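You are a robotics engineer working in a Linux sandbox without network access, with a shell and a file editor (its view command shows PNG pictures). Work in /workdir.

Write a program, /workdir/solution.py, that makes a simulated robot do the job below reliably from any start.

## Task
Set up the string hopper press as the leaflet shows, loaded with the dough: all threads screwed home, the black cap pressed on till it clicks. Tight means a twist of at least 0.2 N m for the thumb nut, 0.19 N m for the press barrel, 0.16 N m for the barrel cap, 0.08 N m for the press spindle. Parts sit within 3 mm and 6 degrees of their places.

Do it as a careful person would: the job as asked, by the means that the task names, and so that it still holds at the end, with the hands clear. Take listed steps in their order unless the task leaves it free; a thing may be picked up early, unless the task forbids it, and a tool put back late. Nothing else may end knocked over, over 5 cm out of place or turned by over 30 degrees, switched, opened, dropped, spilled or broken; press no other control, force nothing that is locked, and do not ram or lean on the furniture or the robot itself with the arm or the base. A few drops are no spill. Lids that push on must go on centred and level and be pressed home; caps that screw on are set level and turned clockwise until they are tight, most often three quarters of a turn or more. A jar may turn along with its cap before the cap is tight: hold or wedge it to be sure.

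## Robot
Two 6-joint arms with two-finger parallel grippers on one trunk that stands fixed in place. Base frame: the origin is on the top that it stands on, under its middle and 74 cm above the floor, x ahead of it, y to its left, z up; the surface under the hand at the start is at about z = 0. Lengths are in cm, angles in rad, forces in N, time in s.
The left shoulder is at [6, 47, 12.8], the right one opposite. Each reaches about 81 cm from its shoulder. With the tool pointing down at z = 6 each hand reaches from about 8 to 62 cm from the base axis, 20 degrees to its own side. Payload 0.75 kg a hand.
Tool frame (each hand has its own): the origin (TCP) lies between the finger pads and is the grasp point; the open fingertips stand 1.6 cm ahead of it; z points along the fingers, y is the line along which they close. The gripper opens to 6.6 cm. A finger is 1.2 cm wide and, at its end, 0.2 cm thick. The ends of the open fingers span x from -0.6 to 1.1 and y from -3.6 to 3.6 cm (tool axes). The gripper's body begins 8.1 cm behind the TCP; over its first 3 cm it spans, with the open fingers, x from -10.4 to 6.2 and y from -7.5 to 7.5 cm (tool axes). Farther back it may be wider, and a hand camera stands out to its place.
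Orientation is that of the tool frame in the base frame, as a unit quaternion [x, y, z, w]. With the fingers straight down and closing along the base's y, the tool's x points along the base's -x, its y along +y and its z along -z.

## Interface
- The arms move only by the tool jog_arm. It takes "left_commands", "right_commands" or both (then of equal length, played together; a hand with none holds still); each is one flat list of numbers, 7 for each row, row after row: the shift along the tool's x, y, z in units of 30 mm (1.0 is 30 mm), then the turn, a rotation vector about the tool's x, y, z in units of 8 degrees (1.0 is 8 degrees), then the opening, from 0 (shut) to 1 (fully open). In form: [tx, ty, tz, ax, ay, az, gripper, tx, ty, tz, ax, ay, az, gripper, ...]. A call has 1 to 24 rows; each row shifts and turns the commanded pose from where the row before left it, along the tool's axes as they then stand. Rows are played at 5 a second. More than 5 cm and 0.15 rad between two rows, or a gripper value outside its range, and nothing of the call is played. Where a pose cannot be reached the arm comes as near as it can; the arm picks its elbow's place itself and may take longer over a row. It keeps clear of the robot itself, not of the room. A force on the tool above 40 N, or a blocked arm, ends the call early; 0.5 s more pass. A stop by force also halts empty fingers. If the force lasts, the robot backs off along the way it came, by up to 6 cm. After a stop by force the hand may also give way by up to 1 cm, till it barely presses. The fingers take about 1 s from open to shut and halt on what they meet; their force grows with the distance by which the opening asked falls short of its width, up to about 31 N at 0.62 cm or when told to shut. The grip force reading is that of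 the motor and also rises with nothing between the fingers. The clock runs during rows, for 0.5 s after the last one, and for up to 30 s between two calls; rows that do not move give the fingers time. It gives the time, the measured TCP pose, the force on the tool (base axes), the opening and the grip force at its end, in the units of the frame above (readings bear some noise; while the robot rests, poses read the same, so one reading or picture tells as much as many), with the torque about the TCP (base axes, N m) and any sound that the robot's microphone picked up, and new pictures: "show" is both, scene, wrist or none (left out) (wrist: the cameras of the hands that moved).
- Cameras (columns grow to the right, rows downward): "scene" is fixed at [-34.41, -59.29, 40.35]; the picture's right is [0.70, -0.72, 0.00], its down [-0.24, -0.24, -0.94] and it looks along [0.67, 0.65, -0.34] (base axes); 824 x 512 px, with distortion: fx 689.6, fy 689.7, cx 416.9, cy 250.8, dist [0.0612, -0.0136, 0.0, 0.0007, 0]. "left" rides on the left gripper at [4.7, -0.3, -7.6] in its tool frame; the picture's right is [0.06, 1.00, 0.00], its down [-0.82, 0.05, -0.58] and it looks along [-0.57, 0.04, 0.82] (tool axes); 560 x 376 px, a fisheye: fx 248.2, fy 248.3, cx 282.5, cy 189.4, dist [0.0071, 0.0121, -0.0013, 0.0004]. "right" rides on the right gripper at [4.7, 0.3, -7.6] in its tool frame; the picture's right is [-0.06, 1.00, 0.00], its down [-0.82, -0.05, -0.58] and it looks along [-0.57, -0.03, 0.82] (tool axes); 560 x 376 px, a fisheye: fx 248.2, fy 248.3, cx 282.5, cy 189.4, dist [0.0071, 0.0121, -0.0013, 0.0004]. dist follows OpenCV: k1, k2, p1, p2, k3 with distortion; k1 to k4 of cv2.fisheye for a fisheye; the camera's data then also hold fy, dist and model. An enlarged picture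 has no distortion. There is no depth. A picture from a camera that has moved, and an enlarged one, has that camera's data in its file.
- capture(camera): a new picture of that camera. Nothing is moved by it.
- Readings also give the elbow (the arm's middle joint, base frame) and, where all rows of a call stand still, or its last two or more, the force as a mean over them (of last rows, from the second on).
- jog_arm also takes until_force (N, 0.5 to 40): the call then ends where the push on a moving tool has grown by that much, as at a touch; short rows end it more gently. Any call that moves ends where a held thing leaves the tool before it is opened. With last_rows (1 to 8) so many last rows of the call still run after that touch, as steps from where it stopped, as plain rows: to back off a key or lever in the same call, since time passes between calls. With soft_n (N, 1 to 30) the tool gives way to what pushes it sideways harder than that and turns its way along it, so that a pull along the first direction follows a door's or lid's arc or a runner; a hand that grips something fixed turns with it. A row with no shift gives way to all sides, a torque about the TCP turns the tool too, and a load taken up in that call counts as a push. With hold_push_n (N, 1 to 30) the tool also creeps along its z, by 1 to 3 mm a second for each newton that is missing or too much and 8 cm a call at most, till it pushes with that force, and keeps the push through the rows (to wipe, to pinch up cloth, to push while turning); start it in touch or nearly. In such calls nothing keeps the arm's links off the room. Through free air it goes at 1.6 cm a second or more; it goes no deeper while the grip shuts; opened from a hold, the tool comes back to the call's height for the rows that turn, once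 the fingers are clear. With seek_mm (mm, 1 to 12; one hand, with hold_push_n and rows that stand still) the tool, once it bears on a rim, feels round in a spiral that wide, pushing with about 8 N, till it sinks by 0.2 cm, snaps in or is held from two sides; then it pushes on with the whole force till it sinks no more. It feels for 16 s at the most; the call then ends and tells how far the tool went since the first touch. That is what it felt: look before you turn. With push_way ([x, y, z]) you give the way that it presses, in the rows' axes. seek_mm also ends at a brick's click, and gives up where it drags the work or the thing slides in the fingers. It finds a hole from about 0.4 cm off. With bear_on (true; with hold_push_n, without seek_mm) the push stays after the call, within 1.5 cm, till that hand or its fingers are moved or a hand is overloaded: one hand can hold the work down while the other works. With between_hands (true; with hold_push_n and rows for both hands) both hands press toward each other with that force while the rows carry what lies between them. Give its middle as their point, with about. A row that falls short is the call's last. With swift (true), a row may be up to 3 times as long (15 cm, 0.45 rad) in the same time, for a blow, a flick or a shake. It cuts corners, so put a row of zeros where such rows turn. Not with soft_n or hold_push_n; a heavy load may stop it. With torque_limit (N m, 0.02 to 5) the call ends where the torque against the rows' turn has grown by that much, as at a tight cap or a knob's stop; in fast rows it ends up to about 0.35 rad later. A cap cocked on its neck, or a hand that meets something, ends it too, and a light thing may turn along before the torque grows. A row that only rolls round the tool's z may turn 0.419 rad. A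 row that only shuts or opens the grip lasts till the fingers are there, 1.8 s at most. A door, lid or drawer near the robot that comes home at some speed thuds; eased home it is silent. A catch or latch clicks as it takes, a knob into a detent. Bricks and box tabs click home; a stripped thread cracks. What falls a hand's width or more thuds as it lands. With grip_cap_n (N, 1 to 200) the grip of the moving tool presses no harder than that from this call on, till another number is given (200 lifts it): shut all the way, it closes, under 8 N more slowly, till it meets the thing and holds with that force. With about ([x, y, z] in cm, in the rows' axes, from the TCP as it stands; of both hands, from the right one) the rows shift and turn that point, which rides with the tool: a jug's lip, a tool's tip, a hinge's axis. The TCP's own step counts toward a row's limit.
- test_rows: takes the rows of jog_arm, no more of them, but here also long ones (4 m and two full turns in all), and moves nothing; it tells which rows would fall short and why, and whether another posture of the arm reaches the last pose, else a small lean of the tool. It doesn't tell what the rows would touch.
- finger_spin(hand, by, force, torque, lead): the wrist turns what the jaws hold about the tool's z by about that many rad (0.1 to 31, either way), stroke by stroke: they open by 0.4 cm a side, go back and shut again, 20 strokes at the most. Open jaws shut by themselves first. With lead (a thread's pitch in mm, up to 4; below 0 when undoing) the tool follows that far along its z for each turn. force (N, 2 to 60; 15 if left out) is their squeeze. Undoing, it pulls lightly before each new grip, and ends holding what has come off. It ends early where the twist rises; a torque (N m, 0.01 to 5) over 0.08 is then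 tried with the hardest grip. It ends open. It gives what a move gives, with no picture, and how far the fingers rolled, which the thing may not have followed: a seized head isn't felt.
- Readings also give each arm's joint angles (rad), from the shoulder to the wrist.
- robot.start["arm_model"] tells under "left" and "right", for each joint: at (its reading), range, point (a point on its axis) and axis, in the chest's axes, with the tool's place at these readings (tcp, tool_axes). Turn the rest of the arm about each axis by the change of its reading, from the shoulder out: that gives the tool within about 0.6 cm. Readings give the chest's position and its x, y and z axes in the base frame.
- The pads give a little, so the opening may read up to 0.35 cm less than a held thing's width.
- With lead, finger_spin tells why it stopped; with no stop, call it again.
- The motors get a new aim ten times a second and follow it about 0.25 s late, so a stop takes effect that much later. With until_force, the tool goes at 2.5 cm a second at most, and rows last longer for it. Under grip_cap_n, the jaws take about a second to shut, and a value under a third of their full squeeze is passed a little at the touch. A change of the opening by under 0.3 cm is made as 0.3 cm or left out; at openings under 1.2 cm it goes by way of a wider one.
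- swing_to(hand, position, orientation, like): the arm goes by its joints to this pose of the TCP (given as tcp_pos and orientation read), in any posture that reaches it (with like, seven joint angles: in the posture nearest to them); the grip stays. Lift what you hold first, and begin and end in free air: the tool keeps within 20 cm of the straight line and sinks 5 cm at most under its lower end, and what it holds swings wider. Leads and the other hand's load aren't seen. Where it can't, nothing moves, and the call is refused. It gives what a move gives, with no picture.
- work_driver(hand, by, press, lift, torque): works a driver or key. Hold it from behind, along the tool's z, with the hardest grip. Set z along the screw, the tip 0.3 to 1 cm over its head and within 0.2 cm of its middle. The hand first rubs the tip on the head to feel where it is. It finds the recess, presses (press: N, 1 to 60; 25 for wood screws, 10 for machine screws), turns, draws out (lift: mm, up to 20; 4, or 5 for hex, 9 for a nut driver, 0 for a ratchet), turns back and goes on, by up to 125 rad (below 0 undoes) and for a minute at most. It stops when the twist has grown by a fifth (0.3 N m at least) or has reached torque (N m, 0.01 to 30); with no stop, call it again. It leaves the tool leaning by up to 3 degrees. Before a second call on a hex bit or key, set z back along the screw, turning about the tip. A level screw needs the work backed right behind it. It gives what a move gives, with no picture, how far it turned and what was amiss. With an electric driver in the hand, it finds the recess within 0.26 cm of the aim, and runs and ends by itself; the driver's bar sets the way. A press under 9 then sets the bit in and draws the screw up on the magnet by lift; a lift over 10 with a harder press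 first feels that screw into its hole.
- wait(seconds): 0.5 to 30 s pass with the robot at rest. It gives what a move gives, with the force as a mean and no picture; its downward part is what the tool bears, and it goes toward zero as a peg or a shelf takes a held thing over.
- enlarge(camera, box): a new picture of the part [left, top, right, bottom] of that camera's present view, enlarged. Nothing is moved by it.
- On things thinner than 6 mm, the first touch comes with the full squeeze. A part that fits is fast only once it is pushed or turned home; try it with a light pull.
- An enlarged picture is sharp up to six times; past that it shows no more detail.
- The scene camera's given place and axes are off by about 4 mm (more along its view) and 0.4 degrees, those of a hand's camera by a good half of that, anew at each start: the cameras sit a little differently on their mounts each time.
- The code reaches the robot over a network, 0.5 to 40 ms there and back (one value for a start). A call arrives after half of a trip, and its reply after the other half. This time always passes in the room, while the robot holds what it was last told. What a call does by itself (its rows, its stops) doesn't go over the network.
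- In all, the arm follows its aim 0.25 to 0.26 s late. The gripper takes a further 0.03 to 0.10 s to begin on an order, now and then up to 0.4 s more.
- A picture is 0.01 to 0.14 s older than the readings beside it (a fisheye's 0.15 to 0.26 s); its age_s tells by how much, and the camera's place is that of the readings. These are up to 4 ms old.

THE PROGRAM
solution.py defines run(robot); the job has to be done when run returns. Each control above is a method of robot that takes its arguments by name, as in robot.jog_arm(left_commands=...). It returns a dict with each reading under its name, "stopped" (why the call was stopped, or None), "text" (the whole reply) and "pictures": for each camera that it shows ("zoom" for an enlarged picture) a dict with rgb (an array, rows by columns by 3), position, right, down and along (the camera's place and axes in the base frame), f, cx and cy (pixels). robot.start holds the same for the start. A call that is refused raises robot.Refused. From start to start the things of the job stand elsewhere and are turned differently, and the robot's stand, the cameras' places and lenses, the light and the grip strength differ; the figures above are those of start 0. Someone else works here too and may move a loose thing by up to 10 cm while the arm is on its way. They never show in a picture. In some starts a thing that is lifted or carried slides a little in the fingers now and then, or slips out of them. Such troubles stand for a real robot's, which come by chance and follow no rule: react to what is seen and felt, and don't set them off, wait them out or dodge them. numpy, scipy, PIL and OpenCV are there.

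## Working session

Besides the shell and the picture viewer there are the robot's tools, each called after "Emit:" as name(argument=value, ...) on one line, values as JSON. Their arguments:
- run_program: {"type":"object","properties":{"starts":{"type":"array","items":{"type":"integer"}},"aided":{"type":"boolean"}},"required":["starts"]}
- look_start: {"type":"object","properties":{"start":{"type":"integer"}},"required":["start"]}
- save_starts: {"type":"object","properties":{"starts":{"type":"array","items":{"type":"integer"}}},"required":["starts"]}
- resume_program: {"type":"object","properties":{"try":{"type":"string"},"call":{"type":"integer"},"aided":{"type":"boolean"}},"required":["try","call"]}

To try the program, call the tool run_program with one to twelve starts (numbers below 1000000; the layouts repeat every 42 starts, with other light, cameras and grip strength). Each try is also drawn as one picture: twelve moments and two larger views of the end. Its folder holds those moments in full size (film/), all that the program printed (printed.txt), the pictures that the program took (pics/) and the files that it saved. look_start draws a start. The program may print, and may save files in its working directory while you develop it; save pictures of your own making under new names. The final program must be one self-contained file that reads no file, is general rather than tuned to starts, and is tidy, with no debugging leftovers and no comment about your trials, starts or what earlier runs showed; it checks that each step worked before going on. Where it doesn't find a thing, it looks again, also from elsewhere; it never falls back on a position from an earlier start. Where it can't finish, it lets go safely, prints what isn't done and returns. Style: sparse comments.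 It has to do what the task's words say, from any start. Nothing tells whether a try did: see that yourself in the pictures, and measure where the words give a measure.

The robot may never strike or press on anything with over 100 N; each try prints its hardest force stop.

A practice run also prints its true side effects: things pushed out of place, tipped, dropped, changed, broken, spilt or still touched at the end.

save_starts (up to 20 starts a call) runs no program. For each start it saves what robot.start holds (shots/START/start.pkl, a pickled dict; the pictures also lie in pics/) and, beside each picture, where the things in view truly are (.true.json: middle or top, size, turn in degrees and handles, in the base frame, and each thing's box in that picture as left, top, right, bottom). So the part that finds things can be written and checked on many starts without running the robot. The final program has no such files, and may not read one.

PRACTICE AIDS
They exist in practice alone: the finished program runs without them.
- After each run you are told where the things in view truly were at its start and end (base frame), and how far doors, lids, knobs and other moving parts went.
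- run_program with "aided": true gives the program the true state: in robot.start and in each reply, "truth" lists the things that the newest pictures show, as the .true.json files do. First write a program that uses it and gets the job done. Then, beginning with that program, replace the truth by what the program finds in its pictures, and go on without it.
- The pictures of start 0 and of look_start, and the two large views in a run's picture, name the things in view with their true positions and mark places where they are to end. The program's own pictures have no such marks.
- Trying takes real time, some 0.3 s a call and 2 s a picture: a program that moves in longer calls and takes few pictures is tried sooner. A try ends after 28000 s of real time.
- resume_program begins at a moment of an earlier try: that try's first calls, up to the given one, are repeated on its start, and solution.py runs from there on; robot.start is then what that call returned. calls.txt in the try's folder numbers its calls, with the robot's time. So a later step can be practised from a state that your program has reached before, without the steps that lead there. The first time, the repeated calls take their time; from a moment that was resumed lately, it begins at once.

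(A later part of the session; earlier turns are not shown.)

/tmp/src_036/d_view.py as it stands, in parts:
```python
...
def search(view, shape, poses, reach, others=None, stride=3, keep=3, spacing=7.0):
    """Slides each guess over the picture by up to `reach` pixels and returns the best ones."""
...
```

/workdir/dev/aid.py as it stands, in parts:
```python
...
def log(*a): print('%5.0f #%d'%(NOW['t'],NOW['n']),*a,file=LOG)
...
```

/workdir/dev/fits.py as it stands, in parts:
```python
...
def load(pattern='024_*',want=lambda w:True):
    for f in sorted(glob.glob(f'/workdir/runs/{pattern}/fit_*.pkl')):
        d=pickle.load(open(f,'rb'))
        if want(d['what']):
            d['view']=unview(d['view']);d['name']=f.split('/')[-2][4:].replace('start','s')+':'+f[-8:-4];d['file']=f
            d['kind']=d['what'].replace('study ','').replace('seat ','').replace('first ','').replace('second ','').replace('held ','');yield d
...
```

View /tmp/m.png

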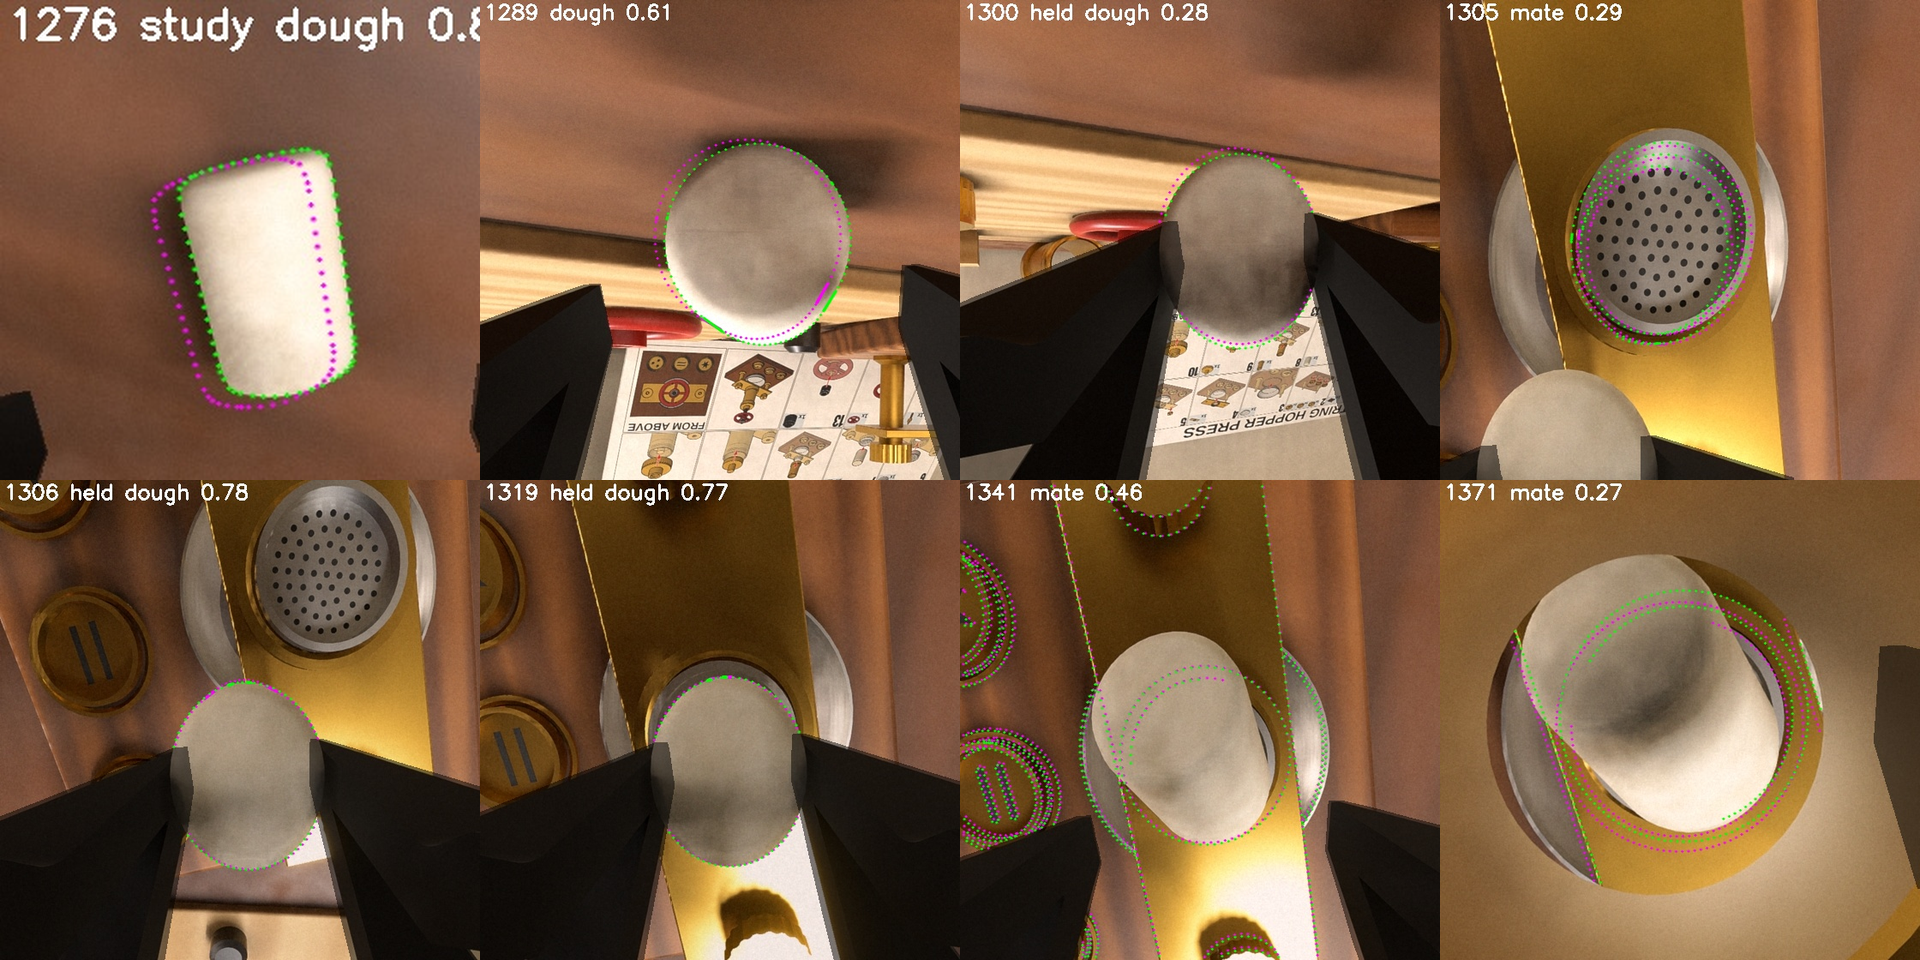

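```bash
cd /workdir && python - <<'E'
import re,glob,collections
D=collections.defaultdict(list)
for f in sorted(glob.glob('runs/03[3-6]*/log.txt')):
    for l in open(f):
        m=re.search(r'#\d+ seat (.+?) [lr] ([\d.]+) n(\d+)',l)
        if m: D[m[1]].append(float(m[2]))
for k,v in D.items(): print(k,sorted(v))
D=collections.defaultdict(list)
for f in sorted(glob.glob('runs/03[3-6]*/log.txt')):
    step=None;first=False
    for l in open(f):
        m=re.search(r'===== (.*)',l)
        if m: step=m[1];first=True
        m=re.search(r'#\d+ mate [lr] ([\d.]+) n(\d+)',l)
        if m and first: D[step].append(float(m[1]));first=False
print()
for k,v in D.items(): print('mate',k,sorted(v))
E
awk '/===== piston/,/===== spindle/' runs/036_start60/log.txt | cut -c1-170 | head -60
```

```text
star disc [0.61, 0.65, 0.66, 0.66, 0.67, 0.68, 0.69, 0.69, 0.7, 0.71, 0.72, 0.72, 0.73, 0.74, 0.74, 0.74, 0.81, 0.81]
ribbon disc [0.65, 0.66, 0.67, 0.67, 0.67, 0.69, 0.7, 0.7, 0.73, 0.73, 0.74, 0.75, 0.75, 0.78, 0.8]
noodle disc [0.62, 0.63, 0.63, 0.65, 0.67, 0.69, 0.72, 0.75, 0.75, 0.75, 0.76, 0.77, 0.77, 0.78, 0.78, 0.81, 0.83]
saucer [0.58, 0.64, 0.67, 0.67, 0.68, 0.68, 0.68, 0.68, 0.7, 0.7, 0.71, 0.72, 0.73, 0.73, 0.75, 0.76, 0.76, 0.76, 0.76, 0.79, 0.81, 0.83, 0.84, 0.84, 0.84, 0.86, 0.86, 0.88, 0.89]
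bridge [0.61, 0.66, 0.67, 0.68, 0.68, 0.68, 0.68, 0.69, 0.7, 0.71, 0.72, 0.73, 0.74, 0.76]
first nut [0.3, 0.3, 0.32, 0.33, 0.33, 0.33, 0.33, 0.33, 0.34, 0.34, 0.35, 0.37, 0.38, 0.39, 0.41, 0.43, 0.43]
second nut [0.32, 0.32, 0.32, 0.33, 0.34, 0.34, 0.35, 0.36, 0.36, 0.37, 0.37, 0.39, 0.4, 0.41, 0.43]
steel disc [0.62, 0.65, 0.66, 0.67, 0.74, 0.75, 0.76, 0.76, 0.77, 0.77, 0.8, 0.83, 0.84, 0.84]
dough [0.27, 0.54, 0.62, 0.63, 0.64, 0.68, 0.76, 0.78, 0.81, 0.81, 0.84, 0.85, 0.87, 0.92]
barrel [0.17, 0.23, 0.27, 0.46, 0.52, 0.55, 0.56, 0.56, 0.58, 0.62, 0.63, 0.63, 0.64, 0.64, 0.64, 0.65, 0.65, 0.66, 0.67, 0.67, 0.67, 0.68, 0.69, 0.69, 0.72]
piston [0.3, 0.53, 0.56, 0.65, 0.68, 0.69, 0.7, 0.72, 0.73, 0.73, 0.74, 0.83]
cap [0.51, 0.54, 0.54, 0.55, 0.56, 0.57, 0.58, 0.59, 0.59, 0.6, 0.6, 0.6, 0.62, 0.63, 0.63, 0.66, 0.66, 0.67, 0.67]
spindle [0.37, 0.37, 0.37, 0.38, 0.38, 0.39, 0.41, 0.41, 0.42, 0.43, 0.44, 0.44, 0.44, 0.45, 0.48, 0.49, 0.51, 0.52, 0.52, 0.52, 0.53, 0.54, 0.59]
wheel [0.65, 0.68, 0.69, 0.69, 0.69, 0.69, 0.7, 0.72, 0.72, 0.72, 0.73, 0.74, 0.75, 0.76, 0.77]
black cap [0.68, 0.71, 0.75, 0.76, 0.76, 0.76, 0.77, 0.78, 0.81, 0.82, 0.82, 0.83]

mate star disc [0.67, 0.68, 0.7, 0.72, 0.72, 0.74, 0.75, 0.76, 0.76, 0.77, 0.78, 0.8, 0.81, 0.83, 0.89]
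mate ribbon disc [0.47, 0.74, 0.74, 0.75, 0.75, 0.75, 0.76, 0.77, 0.78, 0.79, 0.79, 0.8, 0.81, 0.84, 0.85]
mate noodle disc [0.65, 0.66, 0.73, 0.75, 0.77, 0.77, 0.79, 0.81, 0.82, 0.83, 0.84, 0.84, 0.86, 0.86, 0.88]
mate saucer [0.55, 0.59, 0.61, 0.62, 0.62, 0.64, 0.64, 0.65, 0.67, 0.7, 0.71, 0.71, 0.75, 0.81, 0.84]
mate bridge [0.53, 0.56, 0.62, 0.63, 0.65, 0.66, 0.66, 0.67, 0.69, 0.71, 0.71, 0.75, 0.76, 0.77]
mate first nut [0.44, 0.45, 0.61, 0.62, 0.63, 0.65, 0.66, 0.71, 0.71, 0.71, 0.72, 0.75, 0.76, 0.77]
mate second nut [0.46, 0.47, 0.5, 0.51, 0.55, 0.58, 0.64, 0.65, 0.65, 0.67, 0.68, 0.69, 0.7, 0.7, 0.74]
mate steel disc [0.39, 0.58, 0.59, 0.6, 0.6, 0.62, 0.62, 0.63, 0.63, 0.65, 0.67, 0.68, 0.68, 0.7]
mate dough [0.29, 0.55, 0.67, 0.72, 0.75, 0.78, 0.79, 0.8, 0.81, 0.83, 0.84, 0.84, 0.84, 0.87]
mate barrel [0.27, 0.43, 0.44, 0.47, 0.51, 0.55, 0.56, 0.58, 0.6, 0.6, 0.62, 0.63]
mate piston [0.35, 0.55, 0.57, 0.6, 0.6, 0.63, 0.65, 0.69, 0.72, 0.72, 0.72, 0.74]
mate cap [0.59, 0.6, 0.62, 0.62, 0.63, 0.63, 0.65, 0.66, 0.66, 0.66, 0.67, 0.74]
mate spindle [0.51, 0.55, 0.55, 0.56, 0.59, 0.6, 0.61, 0.63, 0.64, 0.65, 0.66, 0.67]
mate wheel [0.31, 0.36, 0.36, 0.36, 0.36, 0.37, 0.38, 0.41, 0.41, 0.43, 0.51, 0.58]
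mate black cap [0.3, 0.36, 0.36, 0.39, 0.39, 0.41, 0.44, 0.44, 0.45, 0.49, 0.5, 0.57]
 2079 #2050 ===== piston
 2079 #2050 SAVED piston tests 512 cpu 380 rss 460
 2094 #2059 study piston r 0.72 n348 [-0.03 -0.2  -0.39] [ 0.5 -0.  -0. ] ERR [-0.6  -0.46 -0.49] tilt 0/0
 2107 #2067 piston r 0.76 n241 [0.18 0.07 0.16] [-0.6  0.1  0. ] ERR [-0.41 -0.38 -0.34] tilt 1/0
 2113 #2072   !! stopped in row 6 (right hand): the force on the tool passed its limit at 44 N (the reading []
 2113 #2072 TROUBLE the right arm was stopped: stopped in row 6 (right hand): the force on the tool passed its limit at 44 N (the  
 2126 #2082 study piston r 0.61 n352 [-0.71  0.3   0.02] [ 0.6 -0.1  0. ] ERR [-0.62 -0.29 -0.31] tilt 0/0
 2140 #2090 piston r 0.76 n258 [0.05 0.1  0.18] [-0.2  0.1  0. ] ERR [-0.57 -0.18 -0.14] tilt 0/0
 2145 #2094 settled r off [ 0.07 -0.02 -0.02] [ 0.1 -0.3  0.1] gap 2.70 sq 0.0 F [4. 3. 0.]
 2146 #2095 rested r off [ 0.02 -0.05 -0.01] [ 0.  -0.1  0.2] gap 2.70 sq 0.0 F [-0.  1. -2.]
 2147 #2096 grip r off [ 0.05 -0.08  0.  ] [-0.  -0.2  0.2] gap 1.28 sq 33.2 F [-0. -0. -1.]
 2150 #2099 held piston r 0.82 n193 [-0.    0.01  0.01] [-0.   0.1  0. ] 
 2150 #2099 held piston r 0.83 n194 [-0.    0.01  0.01] [-0.   0.1  0. ] 
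 2158 #2103 station r 0.41 n634 [-0.09 -0.11 -0.33] [-0.1 -0.  -0.4] ERR [-0.13 -0.18 -0.3 ] tilt 0/0 dyaw -2
 2158 #2104 mate r 0.35 n579 [ 0.03  0.07 -0.12] [0.1 0.1 0. ] 
 2158 #2105 held piston r 0.54 n241 [-0.02  0.01  0.  ] [0.  0.  0.1] 
 2158 #2105 held piston r 0.54 n241 [-0.02  0.01  0.  ] [0. 0. 0.] 
 2165 #2110 held piston r 0.46 n206 [ 0.08  0.01 -0.13] [-0.  -1.8  0. ] 
 2165 #2110 held piston r 0.48 n269 [ 0.24  0.02 -0.36] [-0.1  2.4 -0.1] 
 2165 #2110 hover r off [-0.    0.   -0.11] [-0.  -0.1 -0.2] gap 1.28 sq 32.9 F [ -5. -13.  -8.]
 2167 #2111 dip r off [0.01 0.02 0.16] [ 0.  -0.1 -0.1] gap 1.28 sq 33.0 F [-1. -3.  0.] 0.5
 2170 #2112 sink r off [0.01 0.07 0.3 ] [ 0.1 -0.1  0. ] gap 1.28 sq 33.5 F [ 6. 17.  3.] 0.05
 2175 #2117 station r 0.47 n520 [0.02 0.19 0.2 ] [ 0.3 -0.   0.1] ERR [-0.11 -0.01 -0.1 ] tilt 0/0 dyaw -2
 2175 #2118 mate r 0.46 n785 [ 0.   -0.07  0.25] [-0.2  0.2  0.1] 
 2175 #2118 seat piston r 0.30 n219 [ 0.06  0.01 -0.06] [ 1.1  1.5 -3. ] ERR [-0.08 -0.33  4.1 ] tilt 2/0
 2175 #2118 verify l [0.19 0.13 0.4  0.  ] [ 0.04  0.08 -0.06]
 2175 #2118 verify l [0.19 0.13 0.4  0.  ] [ 0.04  0.08 -0.06]
 2175 #2118 verify l [0.19 0.13 0.4  0.  ] [ 0.04  0.08 -0.06]
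 2175 #2118 ===== cap
 2175 #2118 SAVED cap tests 516 cpu 388 rss 460
 2190 #2126 study cap r 0.68 n638 [-0.06 -0.08 -0.08] [ 0.4  0.  -0. ] ERR [-0.64 -0.23 -0.3 ] tilt 0/0
 2203 #2148 cap r 0.74 n413 [0.07 0.04 0.04] [-0.3  0.2  0. ] ERR [-0.56 -0.18 -0.26] tilt 0/0
 2216 #2161 settled r off [ 0.11  0.08 -0.05] [-0.3 -0.2 -0.3] gap 3.89 sq 0.1 F [-2. -3. -1.]
 2217 #2162 rested r off [ 0.12  0.06 -0.05] [-0.3 -0.2 -0.2] gap 3.89 sq 0.1 F [-3. -2. -2.]
 2218 #2163 grip r off [ 0.11  0.05 -0.03] [-0.3 -0.2 -0.1] gap 2.44 sq 33.1 F [-3. -1. -0.]
 2221 #2166 held cap r 0.79 n301 [0.01 0.01 0.02] [-0.1 -0.2  0.5] 
 2221 #2166 held cap r 0.79 n301 [0.01 0.01 0.02] [-0.1 -0.2  0.4] 
 2227 #2169 station r 0.50 n382 [ 0.02 -0.2  -0.2 ] [-0.3  0.1  0. ] ERR [-0.11 -0.29 -0.04] tilt 0/0 dyaw -1
 2227 #2170 mate r 0.66 n524 [-0.07  0.02  0.03] [ 0.4  0.  -0. ] 
 2227 #2171 held cap r 0.67 n325 [ 0.02 -0.   -0.01] [ 0.   0.  -0.1] 
 2227 #2171 held cap r 0.67 n325 [ 0.02 -0.   -0.01] [ 0.   0.  -0.1] 
 2237 #2179 held cap r 0.66 n326 [ 0.01  0.01 -0.  ] [-0.1  0.2  0.5] 
 2237 #2179 held cap r 0.66 n326 [ 0.01  0.01 -0.  ] [-0.1  0.2  0.4] 
 2237 #2179 hover r off [ 0.02 -0.01 -0.02] [-0.4  0.2  0. ] gap 2.44 sq 32.6 F [ 6. 10.  2.]
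 2239 #2180 dip r off [-0.01 -0.04  0.49] [-0.2  0.2 -0. ] gap 2.44 sq 32.6 F [-0.  2.  3.] 0.6200000000000001
 2240 #2181 sink r off [ 0.02  0.04 -0.08] [-0.   0.1 -0.1] gap 2.44 sq 32.7 F [ 2.  5. 12.] 0.3
 2241 #2183 held cap r 0.60 n327 [ 0.    0.01 -0.  ] [-0.1  0.1  0.6] 
 2241 #2183 held cap r 0.59 n328 [ 0.    0.01 -0.  ] [-0.1  0.1  0.5] 
 2246 #2187 station r 0.42 n347 [-0.04  0.11 -0.18] [ 0.2 -0.1 -0.3] ERR [-0.16 -0.2  -0.22] tilt 0/0 dyaw -2
 2246 #2188 mate r 0.53 n581 [0.   0.02 0.1 ] [ 0.1  0.3 -0. ] 
 2246 #2188 seat cap r 0.63 n380 [ 0.01 -0.02 -0.03] [ 0.   0.1 -0. ] ERR [-0.2  -0.27 -0.09] tilt 0/0
 2246 #2188 verify l [0.04 0.06 0.02 0.  ] [ 0.02  0.01 -0.03]
 2246 #2188 verify l [0.04 0.06 0.02 0.  ] [ 0.02  0.01 -0.03]
 2246 #2188 verify l [0.04 0.06 0.02 0.  ] [ 0.02  0.01 -0.03]
 2256 #2193 station l 0.44 n732 [0.21 0.02 0.08] [-0.2 -0.4  0.3] ERR [-0.04 -0.12 -0.03] tilt 0/0 dyaw -1
 2260 #2197 regrip l 0.40 n855 [ 0.02 -0.05 -0.01] [-0. -0.  0.] 
 2269 #2206 centred l off [-0.02 -0.05 -0.07] [-0.1  0.   0.1] gap 3.89 sq 0.0 F [-2.  5. -3.]
 2276 #2210 stroke [0.] z 18.87 q5 -0.01 T -0.01 gap 2.52 sq 33 [-3.  5.  1.]
 2280 #2212 stroke [0.] z 18.74 q5 2.83 T 0.06 gap 2.52 sq 32 [ 5. -6. 10.]
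 2280 #2212 height [0.38 0.9 ] z 18.74 q5 2.83 T 0.06 gap 2.52 sq 32 [ 5. -6. 10.]
```

```bash
cd /workdir && cat > dev/calls.py <<'E'
import pickle,sys,numpy as np
np.set_printoptions(precision=3,suppress=True,linewidth=220)
C=pickle.load(open(f'runs/{sys.argv[1]}/calls.pkl','rb'));a,b=int(sys.argv[2]),int(sys.argv[3])
for n,h,c,aim,q,f,d,g in C:
    if a<=n<=b: print(n,h[0],c,'aim0',aim,'q',q,'F',f.round(),'drift',(d*1e3).round(),'gap',g)
E
python dev/calls.py 036_start60 2060 2076; echo; python dev/calls.py 036_start61 1118 1146;  awk '/===== barrel/,/===== piston/' runs/036_start61/log.txt | cut -c1-190 | head -32; ls runs/036_start60 | grep -v "^fit_\|^state\|^looks"
```

```text
2060 r follow aim0 [ 0.59  -0.107  2.153 -0.044  1.123 -2.685] q [ 0.239  0.009  1.507 -0.03   1.647  0.021] F [-8. -2. -5.] drift [ -7.  47. -18. -18.  16.   6.] gap 6.58
2061 r follow aim0 [ 0.237  0.008  1.479 -0.028  1.66   0.028] q [ 0.208  0.017  1.447 -0.028  1.693  0.255] F [-8. -2. -5.] drift [ -7.  47. -18. -18.  16.   6.] gap 6.58
2064 r grip aim0 [ 0.206  0.014  1.421 -0.025  1.706  0.264] q [ 0.208  0.017  1.445 -0.028  1.694  0.26 ] F [-8. -2. -6.] drift [ -7.  47. -18. -18.  16.   6.] gap 4.49
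2065 r follow aim0 [ 0.206  0.014  1.421 -0.025  1.706  0.264] q [ 0.576  0.127  2.019 -0.016  1.26   0.094] F [2. 1. 3.] drift [ -7.  47. -18. -18.  16.   6.] gap 4.49
2066 r rest aim0 [ 0.581  0.124  2.014 -0.012  1.27   0.096] q [ 0.569  0.159  2.016 -0.035  1.26   0.094] F [-8. -4. -1.] drift [ -7.  47. -18. -18.  16.   6.] gap 4.49
2068 r follow aim0 [ 0.569  0.158  1.994 -0.034  1.276  0.1  ] q [ 0.571  0.143  2.04  -0.031  1.216  0.105] F [10.  2.  7.] drift [ -7.  47. -18. -18.  16.   6.] gap 2.64
2069 r settle aim0 [ 0.586  0.121  2.043 -0.018  1.219  0.113] q [ 0.572  0.143  2.041 -0.031  1.216  0.099] F [8. 3. 7.] drift [ -7.  47. -18. -18.  16.   6.] gap 2.64
2070 r settle aim0 [ 0.587  0.129  2.037 -0.021  1.232  0.111] q [ 0.592  0.129  2.055 -0.016  1.22   0.103] F [ 8.  5. -2.] drift [ -3.  47. -16. -18.  16.   6.] gap 2.7
2071 r settle aim0 [ 0.599  0.097  2.052 -0.01   1.232  0.112] q [ 0.588  0.113  2.057 -0.009  1.219  0.106] F [ 7.  5. -2.] drift [ -2.  38. -13. -14.  16.   6.] gap 2.7
2072 r follow aim0 [ 0.59   0.078  2.054 -0.006  1.225  0.114] q [ 0.59   0.127  2.065 -0.01   1.195  0.096] F [ 0. -0.  8.] drift [ -2.  30. -11. -11.  16.   5.] gap 2.67
2073 r follow aim0 [ 0.59   0.127  2.065 -0.01   1.195  0.096] q [ 0.59   0.096  2.009 -0.012  1.269  0.094] F [ 0. -1. -6.] drift [0. 0. 0. 0. 0. 0.] gap 2.7
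2074 r grip aim0 [ 0.59   0.073  2.003 -0.01   1.27   0.096] q [ 0.59   0.094  2.009 -0.012  1.269  0.094] F [ 1.  1. -4.] drift [0. 0. 0. 0. 0. 0.] gap 6.58
2075 r travel aim0 [ 0.59   0.073  2.003 -0.01   1.27   0.096] q [ 0.59   0.094  2.008 -0.01   1.268  0.093] F [ 2.  1. -2.] drift [0. 0. 0. 0. 0. 0.] gap 6.58
2076 r follow aim0 [ 0.59   0.078  2.002 -0.012  1.269  0.094] q [ 0.595 -0.185  2.194 -0.012  1.094  0.243] F [8. 4. 1.] drift [0. 0. 0. 0. 0. 0.] gap 6.58

1118 l settle aim0 [-1.078  0.906  0.958  0.873  0.72  -1.434] q [-1.078  0.93   0.963  0.871  0.719 -1.429] F [0. 0. 1.] drift [ 0.  0.  0.  4. -1. -3.] gap 6.16
1119 l rest aim0 [-1.078  0.906  0.957  0.88   0.718 -1.44 ] q [-1.078  0.93   0.963  0.871  0.719 -1.433] F [-0.  2.  0.] drift [ 0.  0.  0.  5. -1. -4.] gap 6.16
1120 l grip aim0 [-1.078  0.906  0.956  0.876  0.718 -1.433] q [-1.079  0.93   0.962  0.873  0.721 -1.433] F [-2.  5. -0.] drift [ 0.  0.  0.  5. -1. -4.] gap 4.72
1121 l follow aim0 [-1.078  0.906  0.956  0.876  0.718 -1.433] q [-1.078  0.887  0.949  0.82   0.764 -1.37 ] F [ 1.  0. -9.] drift [ 0.  0.  0.  5. -1. -4.] gap 4.72
1122 l rest aim0 [-1.078  0.82   0.924  0.822  0.771 -1.363] q [-1.078  0.885  0.955  0.822  0.764 -1.379] F [  7. -12.  -4.] drift [ 0.  0.  0.  5. -1. -4.] gap 4.72
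1131 l follow aim0 [-1.078  0.841  0.942  0.825  0.763 -1.374] q [-1.068  0.884  0.877  0.595  0.951 -1.285] F [-1. -0. -3.] drift [ 0.  0.  0.  5. -1. -4.] gap 4.72
1132 l rest aim0 [-1.068  0.884  0.877  0.595  0.951 -1.285] q [-1.071  0.885  0.86   0.599  0.955 -1.278] F [-1.  1. -9.] drift [0. 0. 0. 0. 0. 0.] gap 4.72
1141 l travel aim0 [-1.068  0.839  0.87   0.595  0.951 -1.285] q [-1.071  0.884  0.86   0.593  0.955 -1.279] F [  6. -12.  -4.] drift [0. 0. 0. 0. 0. 0.] gap 4.72
1142 l follow aim0 [-1.071  0.84   0.853  0.599  0.955 -1.278] q [-1.072  0.859  0.88   0.581  0.965 -1.288] F [-7. 13. -4.] drift [0. 0. 0. 0. 0. 0.] gap 4.72
1143 l travel aim0 [-1.072  0.859  0.88   0.581  0.965 -1.288] q [-1.072  0.859  0.88   0.574  0.965 -1.288] F [ 6. -9. -4.] drift [0. 0. 0. 0. 0. 0.] gap 4.72
1144 l follow aim0 [-1.072  0.814  0.873  0.581  0.965 -1.288] q [-1.038  0.639  1.155  0.452  0.682  1.871] F [  8. -15.  -4.] drift [0. 0. 0. 0. 0. 0.] gap 4.72
1145 l follow aim0 [-1.036  0.578  1.147  0.452  0.676  1.879] q [-1.028  0.658  1.293  0.527  0.483  2.445] F [-1. -1.  0.] drift [0. 0. 0. 0. 0. 0.] gap 4.72
1146 l rest aim0 [-1.029  0.646  1.293  0.545  0.473  2.43 ] q [-1.029  0.658  1.293  0.52   0.483  2.445] F [ 5. -9. -6.] drift [0. 0. 0. 0. 0. 0.] gap 4.72
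 1223 #1097 ===== barrel
 1223 #1097 SAVED barrel tests 147 cpu 160 rss 444
 1236 #1105 study barrel r 0.52 n715 [ 0.23 -0.06  0.12] [-0.2 -0.8 -0.3] ERR [ 0.11 -0.09  0.04] tilt 94/94
 1254 #1111 barrel l 0.71 n584 [-0.03  0.2  -0.19] [0.2 1.  0.6] ERR [ 0.07  0.07 -0.07] tilt 93/94
 1262 #1118 settled l off [-0.01 -0.02  0.01] [0.3 0.1 0. ] gap 6.16 sq 0.0 F [0. 0. 1.]
 1262 #1119 rested l off [-0.   -0.02  0.02] [0.2 0.2 0.2] gap 6.16 sq 0.1 F [-0.  2.  0.]
 1264 #1120 grip l off [ 0.   -0.02  0.05] [0.3 0.1 0.2] gap 4.72 sq 28.7 F [-2.  5. -0.]
 1266 #1123 held barrel l 0.67 n477 [-0.02  0.01  0.01] [ 0.  -0.1  0. ] 
 1266 #1123 held barrel l 0.67 n477 [-0.02  0.01  0.01] [ 0.  -0.1  0. ] 
 1269 #1131   !! stopped in row 6 (left hand): the arm was blocked; the commanded pose is now the measured  []
 1269 #1131 TROUBLE the left arm was stopped: stopped in row 6 (left hand): the arm was blocked; the commanded pose is now the mea 
 1269 #1133 held barrel l 0.68 n461 [-0.   -0.01  0.01] [-0.   0.   0.1] 
 1269 #1133 held barrel l 0.68 n461 [-0.   -0.01  0.01] [-0.   0.   0.1] 
 1272 #1142   !! stopped in row 5 (left hand): the force on the tool passed its limit at 40 N (the readings []
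 1272 #1142 TROUBLE the left arm was stopped: stopped in row 5 (left hand): the force on the tool passed its limit at 40 N (the re 
 1288 #1150 down l off [-0.05 -0.12  0.35] [-0.5 -0.3  0.1] gap 4.72 sq 29.4 F [-2.  2.  0.]
 1312 #1164 study barrel r 0.55 n1224 [-0.01 -0.11 -0.17] [   0.2   -0.3 -139.9] ERR [ 0.04 -0.06  0.07] tilt 0/0
 1329 #1170 barrel r 0.73 n511 [-0.16 -0.29 -0.56] [-0.8  0.1  0. ] ERR [-0.1  -0.3  -0.49] tilt 1/0
 1342 #1184 settled r off [-0.14 -0.18 -0.28] [-0.5 -0.2  0.2] gap 6.08 sq 0.1 F [10. 13.  2.]
 1343 #1185 rested r off [-0.19 -0.2  -0.39] [-0.5 -0.   0.1] gap 6.08 sq 0.0 F [-0.  0. -2.]
 1344 #1186 grip r off [-0.19 -0.2  -0.38] [-0.5 -0.   0. ] gap 4.68 sq 29.0 F [ 5.  5. -0.]
 1347 #1189 held barrel r 0.69 n462 [ 0.12 -0.   -0.39] [-0.5  0.   0.1] 
 1347 #1189 held barrel r 0.69 n464 [ 0.12 -0.   -0.4 ] [-0.5  0.   0. ] 
 1352 #1192 station r 0.44 n520 [-0.11 -0.04  0.25] [0.3 0.3 0.5] ERR [0.08 0.15 0.17] tilt 1/0 dyaw 0
 1352 #1193 mate r 0.60 n348 [ 0.04 -0.04 -0.09] [-0.1 -0.   0. ] 
 1352 #1194 held barrel r 0.65 n487 [ 0.    0.01 -0.01] [-0.   0.1  0.1] 
 1352 #1194 held barrel r 0.64 n487 [ 0.    0.01 -0.01] [-0.   0.1  0. ] 
 1360 #1200 held barrel r 0.62 n488 [-0. -0.  0.] [ 0.1 -0.  -0.1] 
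 1360 #1200 held barrel r 0.62 n488 [-0. -0.  0.] [ 0.2 -0.  -0. ] 
 1374 #1212 hover r off [0.01 0.04 0.04] [-0.3  0.1  0.1] gap 4.68 sq 29.2 F [ 0. -5. -3.]
 1376 #1213 dip r off [-0.02 -0.05  0.5 ] [-0.5  0.2  0.1] gap 4.68 sq 29.1 F [ 0. -1. -1.] 0.41000000000000003
 1378 #1214 sink r off [-0.1  -0.05  0.26] [0.4 0.1 0.1] gap 4.68 sq 29.2 F [ 3. 13.  0.] 0.3
calls.pkl
calls.txt
film
film.png
log.txt
pics
printed.txt
solution.py
```

```bash
cd /workdir && grep -h "anchor" runs/036_start*/log.txt | cut -c1-120; grep -n "barrel\|pull\|=====" runs/036_start53/log.txt | cut -c1-150 | head -40; cat runs/036_start53/printed.txt | head; python - <<'E'
import pickle,glob,numpy as np
for f in sorted(glob.glob('runs/036_*/calls.pkl')):
    C=pickle.load(open(f,'rb'));d=np.array([abs(c[6]).max() for c in C if c[2]=='follow'])*1e3
    print(f,np.percentile(d,[50,75,90,97,100]).round())
E
```

```text
  218 #153 anchor [ 0.05 -0.03] yaw -0.1 bridge [[46.0, 37.5, 2.6]] lost []
  220 #147 anchor [-5.85  1.26] yaw -2.3 bridge [[41.0, 37.5, 2.6]] lost []
  217 #151 anchor [-0.42 -5.02] yaw 0.0 bridge [[46.0, 32.5, 2.6]] lost []
  237 #158 anchor [  0.75 -10.03] yaw 0.4 bridge [[46.0, 27.5, 2.6]] lost []
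  223 #148 anchor [-5.32  0.28] yaw -1.0 bridge [[41.0, 37.5, 2.6]] lost []
  222 #152 anchor [ 0.08 -9.73] yaw -0.5 bridge [[46.0, 27.5, 2.6]] lost []
  221 #148 anchor [-5.31 -5.08] yaw 0.1 bridge [[40.6, 32.5, 2.6]] lost []
26:  185 #152 found barrel 1.39 [ 47. -15.   3.] ERR [-0.03  0.09 -0.27] tilt 93/94
40:  233 #161 pull l off [-0.77 -0.22 -0.14] [ 0.1 -0.2  0.4] gap 1.55 sq 21.0 F [ 8. -9. -4.]
43:  262 #177 pull l off [-0.82  0.27 -0.07] [-0.2 -0.4  0.3] gap 1.58 sq 21.6 F [  7. -11.  -2.]
45:  275 #186 ===== star disc
71:  376 #265 ===== ribbon disc
94:  433 #334 ===== noodle disc
117:  487 #388 ===== saucer
140:  552 #437 ===== bridge
164:  609 #480 ===== first nut
248:  803 #672 ===== second nut
332:  990 #939 ===== steel disc
355: 1056 #986 ===== dough
378: 1120 #1040 ===== barrel
379: 1120 #1040 SAVED barrel tests 127 cpu 182 rss 625
380: 1133 #1048 study barrel r 0.04 n935 [7.01 2.62 0.77] [-42.2 153.2 -69.2] ERR [-25.56  14.85   0.26] tilt 109/94
396: 1579 #1338 TROUBLE the barrel is nowhere to be seen 
412: 2000 #1614 TROUBLE the barrel is nowhere to be seen 
428: 2442 #1902 TROUBLE the barrel is nowhere to be seen 
444: 2883 #2188 TROUBLE the barrel is nowhere to be seen 
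crash
runs/036_start53/calls.pkl [1. 3. 4. 9. 9.]
runs/036_start57/calls.pkl [ 6. 10. 13. 14. 16.]
runs/036_start58/calls.pkl [ 5. 12. 24. 42. 43.]
runs/036_start59/calls.pkl [ 3. 12. 13. 15. 19.]
runs/036_start60/calls.pkl [ 3.  7. 17. 47. 47.]
runs/036_start61/calls.pkl [ 4.  8. 11. 11. 18.]
runs/036_start63/calls.pkl [ 6. 12. 25. 48. 52.]
```

View /workdir/runs/036_start53/film.png

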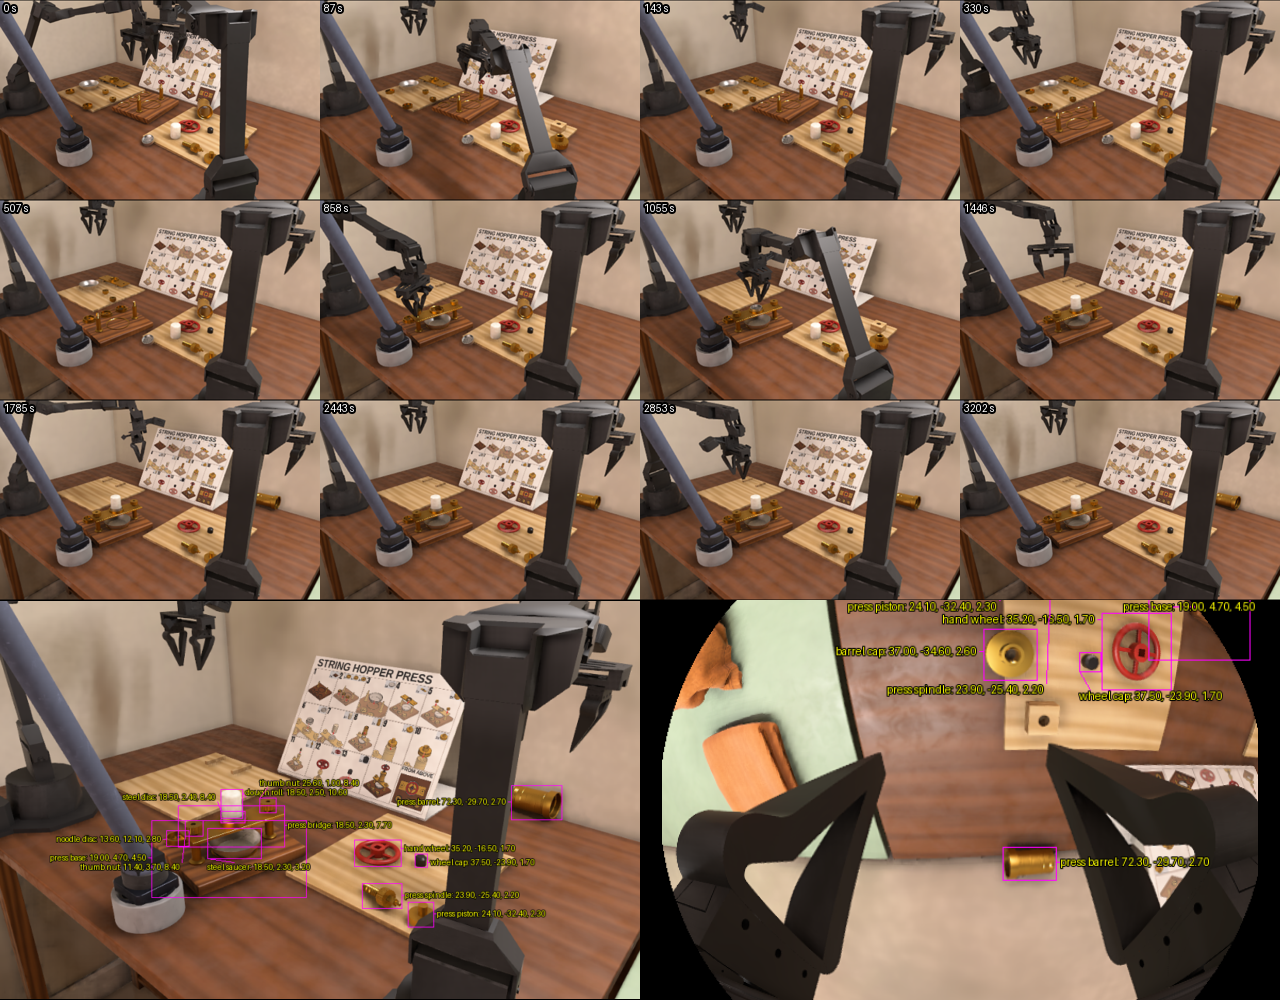

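```bash
cd /workdir && ls runs/036_start53/pics | head -5; ls runs/036_start53/pics | wc -l; ls runs/036_start53/film | head -30; sed -n 332,380p runs/036_start53/log.txt | cut -c1-140; ls runs | tail -20
```

```text
000_left.json
000_left.png
000_right.json
000_right.png
000_scene.json
1676
00_0s.png
01_87s.png
02_143s.png
03_330s.png
04_507s.png
05_858s.png
06_1055s.png
07_1446s.png
08_1785s.png
09_2443s.png
10_2853s.png
11_3202s.png
  990 #939 ===== steel disc
  990 #939 SAVED steel disc tests 126 cpu 174 rss 625
 1010 #950 study steel disc r 0.60 n366 [0.05 0.02 0.03] [ 0.9 -0.4 -2. ] ERR [-0.02  0.06  0.23] tilt 19/19
 1026 #956 steel disc r 0.81 n438 [-0.    0.03 -0.11] [-0.2 -0.2 -0.1] ERR [-0.02  0.09  0.11] tilt 19/19
 1029 #958 settled r off [0.01 0.07 0.05] [0.4 0.4 0. ] gap 5.29 sq 0.1 F [-0.  2.  4.]
 1030 #959 rested r off [-0.03  0.07  0.03] [ 0.4  0.5 -0.1] gap 5.29 sq 0.1 F [ 1. -2. -1.]
 1031 #960 grip r off [-0.06  0.13  0.09] [ 0.5  0.7 -0.3] gap 3.89 sq 20.9 F [-1. -4. -0.]
 1034 #963 held steel disc r 0.70 n430 [0.01 0.01 0.01] [-0.3  0.8  0.2] 
 1034 #963 held steel disc r 0.70 n430 [0.01 0.01 0.01] [-0.3  0.8  0.1] 
 1038 #966 station r 0.48 n641 [ 0.06  0.04 -0.14] [ 0.3 -0.8  1.3] ERR [-0.03 -0.1  -0.1 ] tilt 0/0 dyaw 1
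 1038 #967 mate r 0.60 n505 [0.02 0.   0.08] [-0.1 -0.  -0.7] 
 1038 #968 held steel disc r 0.67 n389 [-0.01  0.    0.01] [ 0.1 -0.1  0. ] 
 1038 #968 held steel disc r 0.67 n389 [-0.01  0.    0.01] [ 0.1 -0.1  0. ] 
 1049 #979 held steel disc r 0.66 n386 [ 0.01 -0.   -0.02] [-0.1  0.2  0. ] 
 1049 #979 held steel disc r 0.66 n386 [ 0.01 -0.   -0.02] [-0.1  0.2 -0. ] 
 1049 #979 hover r off [-0.03 -0.01  0.01] [-0.   0.5 -0. ] gap 3.89 sq 21.3 F [-2. -4. -1.]
 1051 #980 dip r off [0.03 0.08 0.14] [-0.4  0.7 -0.1] gap 3.89 sq 20.9 F [ -3. -13.   4.] 0.6
 1056 #985 station r 0.49 n688 [-0.05  0.03  0.2 ] [-0.1  0.6 -0.8] ERR [-0.03 -0.06  0.1 ] tilt 1/0 dyaw -0
 1056 #986 mate r 0.50 n832 [ 0.04 -0.05 -0.05] [-0.1 -0.2 -0. ] 
 1056 #986 seat steel disc r 0.66 n342 [-0.03  0.09  0.04] [ 0.2 -0.6 -0. ] ERR [0.06 0.05 0.14] tilt 0/0
 1056 #986 verify l [0.3  0.15 0.14 0.  ] [ 0.05 -0.08  0.04]
 1056 #986 verify l [0.3  0.15 0.14 0.  ] [ 0.05 -0.08  0.04]
 1056 #986 verify l [0.3  0.15 0.14 0.  ] [ 0.05 -0.08  0.04]
 1056 #986 ===== dough
 1056 #986 SAVED dough tests 127 cpu 180 rss 625
 1068 #994 study dough r 0.73 n245 [0.06 0.01 0.12] [-0.6 -0.7 -0. ] ERR [0.03 0.04 0.09] tilt 0/0
 1079 #999 dough r 0.84 n226 [0.09 0.   0.07] [ 0.3  0.  -0. ] ERR [0.11 0.04 0.15] tilt 0/0
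 1086 #1006 settled r off [-0.01  0.02  0.02] [ 0.1 -0.2  0.1] gap 4.72 sq 0.0 F [2. 2. 1.]
 1087 #1007 rested r off [0.   0.02 0.03] [ 0.1 -0.1  0.1] gap 4.72 sq 0.0 F [-4. -4. -2.]
 1089 #1008 grip r off [0.05 0.12 0.09] [ 0.3 -0.1  0.1] gap 2.99 sq 2.0 F [-3. -3. -0.]
 1092 #1011 held dough r 0.68 n177 [0.12 0.01 0.2 ] [ 0.1 -0.1  5.9] 
 1092 #1011 held dough r 0.67 n175 [0.13 0.02 0.23] [ 0.2 -0.4  3.8] 
 1096 #1014 station r 0.53 n713 [0.03 0.01 0.01] [-0.1 -0.4  0.1] ERR [ 0.01 -0.1   0.05] tilt 0/0 dyaw -0
 1096 #1015 mate r 0.84 n371 [-0.02  0.06  0.04] [ 0.  0. -0.] 
 1096 #1016 held dough r 0.92 n188 [ 0.01  0.01 -0.09] [ 0.   0.6 -0.2] 
 1096 #1016 held dough r 0.92 n188 [ 0.01  0.01 -0.09] [ 0.   0.5 -0.1] 
 1109 #1029 held dough r 0.93 n184 [-0.01 -0.    0.01] [-0.1  0.2  0.1] 
 1109 #1029 held dough r 0.93 n184 [-0.02 -0.    0.02] [-0.1  0.2  0.1] 
 1113 #1033 hover r off [-0.01 -0.03 -0.03] [-0.3  0.2  0.1] gap 2.99 sq 1.9 F [ 2.  3. -3.]
 1115 #1034 dip r off [ 0.06  0.12 -0.08] [-0.5  0.1 -0.2] gap 2.99 sq 2.2 F [-1. -3.  2.] 0.5
 1120 #1039 station r 0.47 n800 [-0.05  0.02 -0.12] [-0.   0.3  0.1] ERR [-0.01 -0.08 -0.07] tilt 0/0 dyaw -0
 1120 #1040 mate r 0.42 n1432 [-0.01 -0.03  0.15] [-0.1 -0.   0.2] 
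 1120 #1040 seat dough r 0.78 n211 [-0.   -0.04  0.02] [-1.9  0.3  0. ] ERR [ 0.08 -0.06  0.1 ] tilt 2/0
 1120 #1040 verify l [0.15 0.07 0.43 0.  ] [-0.   -0.05  0.02]
 1120 #1040 verify l [0.15 0.07 0.43 0.  ] [-0.   -0.05  0.02]
 1120 #1040 verify l [0.15 0.07 0.43 0.  ] [-0.   -0.05  0.02]
 1120 #1040 ===== barrel
 1120 #1040 SAVED barrel tests 127 cpu 182 rss 625
 1133 #1048 study barrel r 0.04 n935 [7.01 2.62 0.77] [-42.2 153.2 -69.2] ERR [-25.56  14.85   0.26] tilt 109/94
033_start48
033_start49
033_start51
033_start52
033_start53
033_start54
033_start56
035_start53
036_start46
036_start53
036_start57
036_start58
036_start59
036_start60
036_start61
036_start63
037_start46
038_start46
039_start46
040_start46
```

```bash
cd /workdir && ls runs/036_start53/pics | grep true | head -3; ls runs/036_start53/pics | sed -n '400,410p'; grep -n "barrel" runs/033_start53/log.txt runs/035_start53/log.txt | cut -c1-170 | head -12; python - <<'E'
import cv2,numpy as np
ims=[cv2.imread(f'runs/036_start53/film/{n}.png') for n in ('00_0s','02_143s','03_330s','04_507s','05_858s','06_1055s')]
print(ims[0].shape)
h,w=ims[0].shape[:2]
c=[cv2.resize(i[int(h*.42):int(h*.85),int(w*.5):int(w*.85)],None,fx=640/(w*.35),fy=640/(w*.35),interpolation=cv2.INTER_CUBIC)[:480,:630] for i in ims]
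cv2.imwrite('/tmp/m.png',np.vstack([np.hstack(c[:3]),np.hstack(c[3:])]))
E
```

```text
1404_zoom.png
1407_right.json
1407_right.png
140_zoom.json
140_zoom.png
1410_right.json
1410_right.png
1414_right.json
1414_right.png
1415_zoom.json
1415_zoom.png
runs/033_start53/log.txt:25:  181 #152 found barrel 1.41 [ 47. -15.   3.] ERR [ 0.1   0.13 -0.33] tilt 93/94
runs/033_start53/log.txt:448: 1205 #1318 ===== barrel
runs/033_start53/log.txt:449: 1205 #1318 SAVED barrel tests 252 cpu 152 rss 532
runs/033_start53/log.txt:450: 1219 #1326 study barrel r 0.05 n790 [-1.88  2.16 -0.02] [ 36.2  11.1 -37.7] ERR [-26.02  14.42   0.62] tilt 93/94
runs/033_start53/log.txt:461: 1434 #1471 found barrel 1.02 [9. 4. 4.] ERR [-63.61  34.09   1.76] tilt 88/94
runs/033_start53/log.txt:467: 1451 #1498 study barrel l 0.12 n790 [ 2.82 -2.95 -1.18] [-34.9 -30.5  35.5] ERR [-62.12  34.09   1.8 ] tilt 71/94
runs/033_start53/log.txt:468: 1451 #1498 TROUBLE the barrel is nowhere to be seen 
runs/033_start53/log.txt:484: 1868 #1749 TROUBLE the barrel is nowhere to be seen 
runs/033_start53/log.txt:500: 2290 #2013 TROUBLE the barrel is nowhere to be seen 
runs/033_start53/log.txt:516: 2687 #2263 TROUBLE the barrel is nowhere to be seen 
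runs/035_start53/log.txt:1:  216 #154 WATCH grip [('s base', [37.6, 6.8, 4.5], -175.0), ('barrel', [47.2, -15.0, 3.6], 37.0), ('pindle', [24.7, -25.6, 2.2], 82.0)]
runs/035_start53/log.txt:2:  220 #155 WATCH follow [('s base', [37.6, 6.8, 4.5], -175.0), ('barrel', [47.2, -15.0, 3.6], 37.0), ('pindle', [24.7, -25.6, 2.2], 82.0)]
(400, 640, 3)
```

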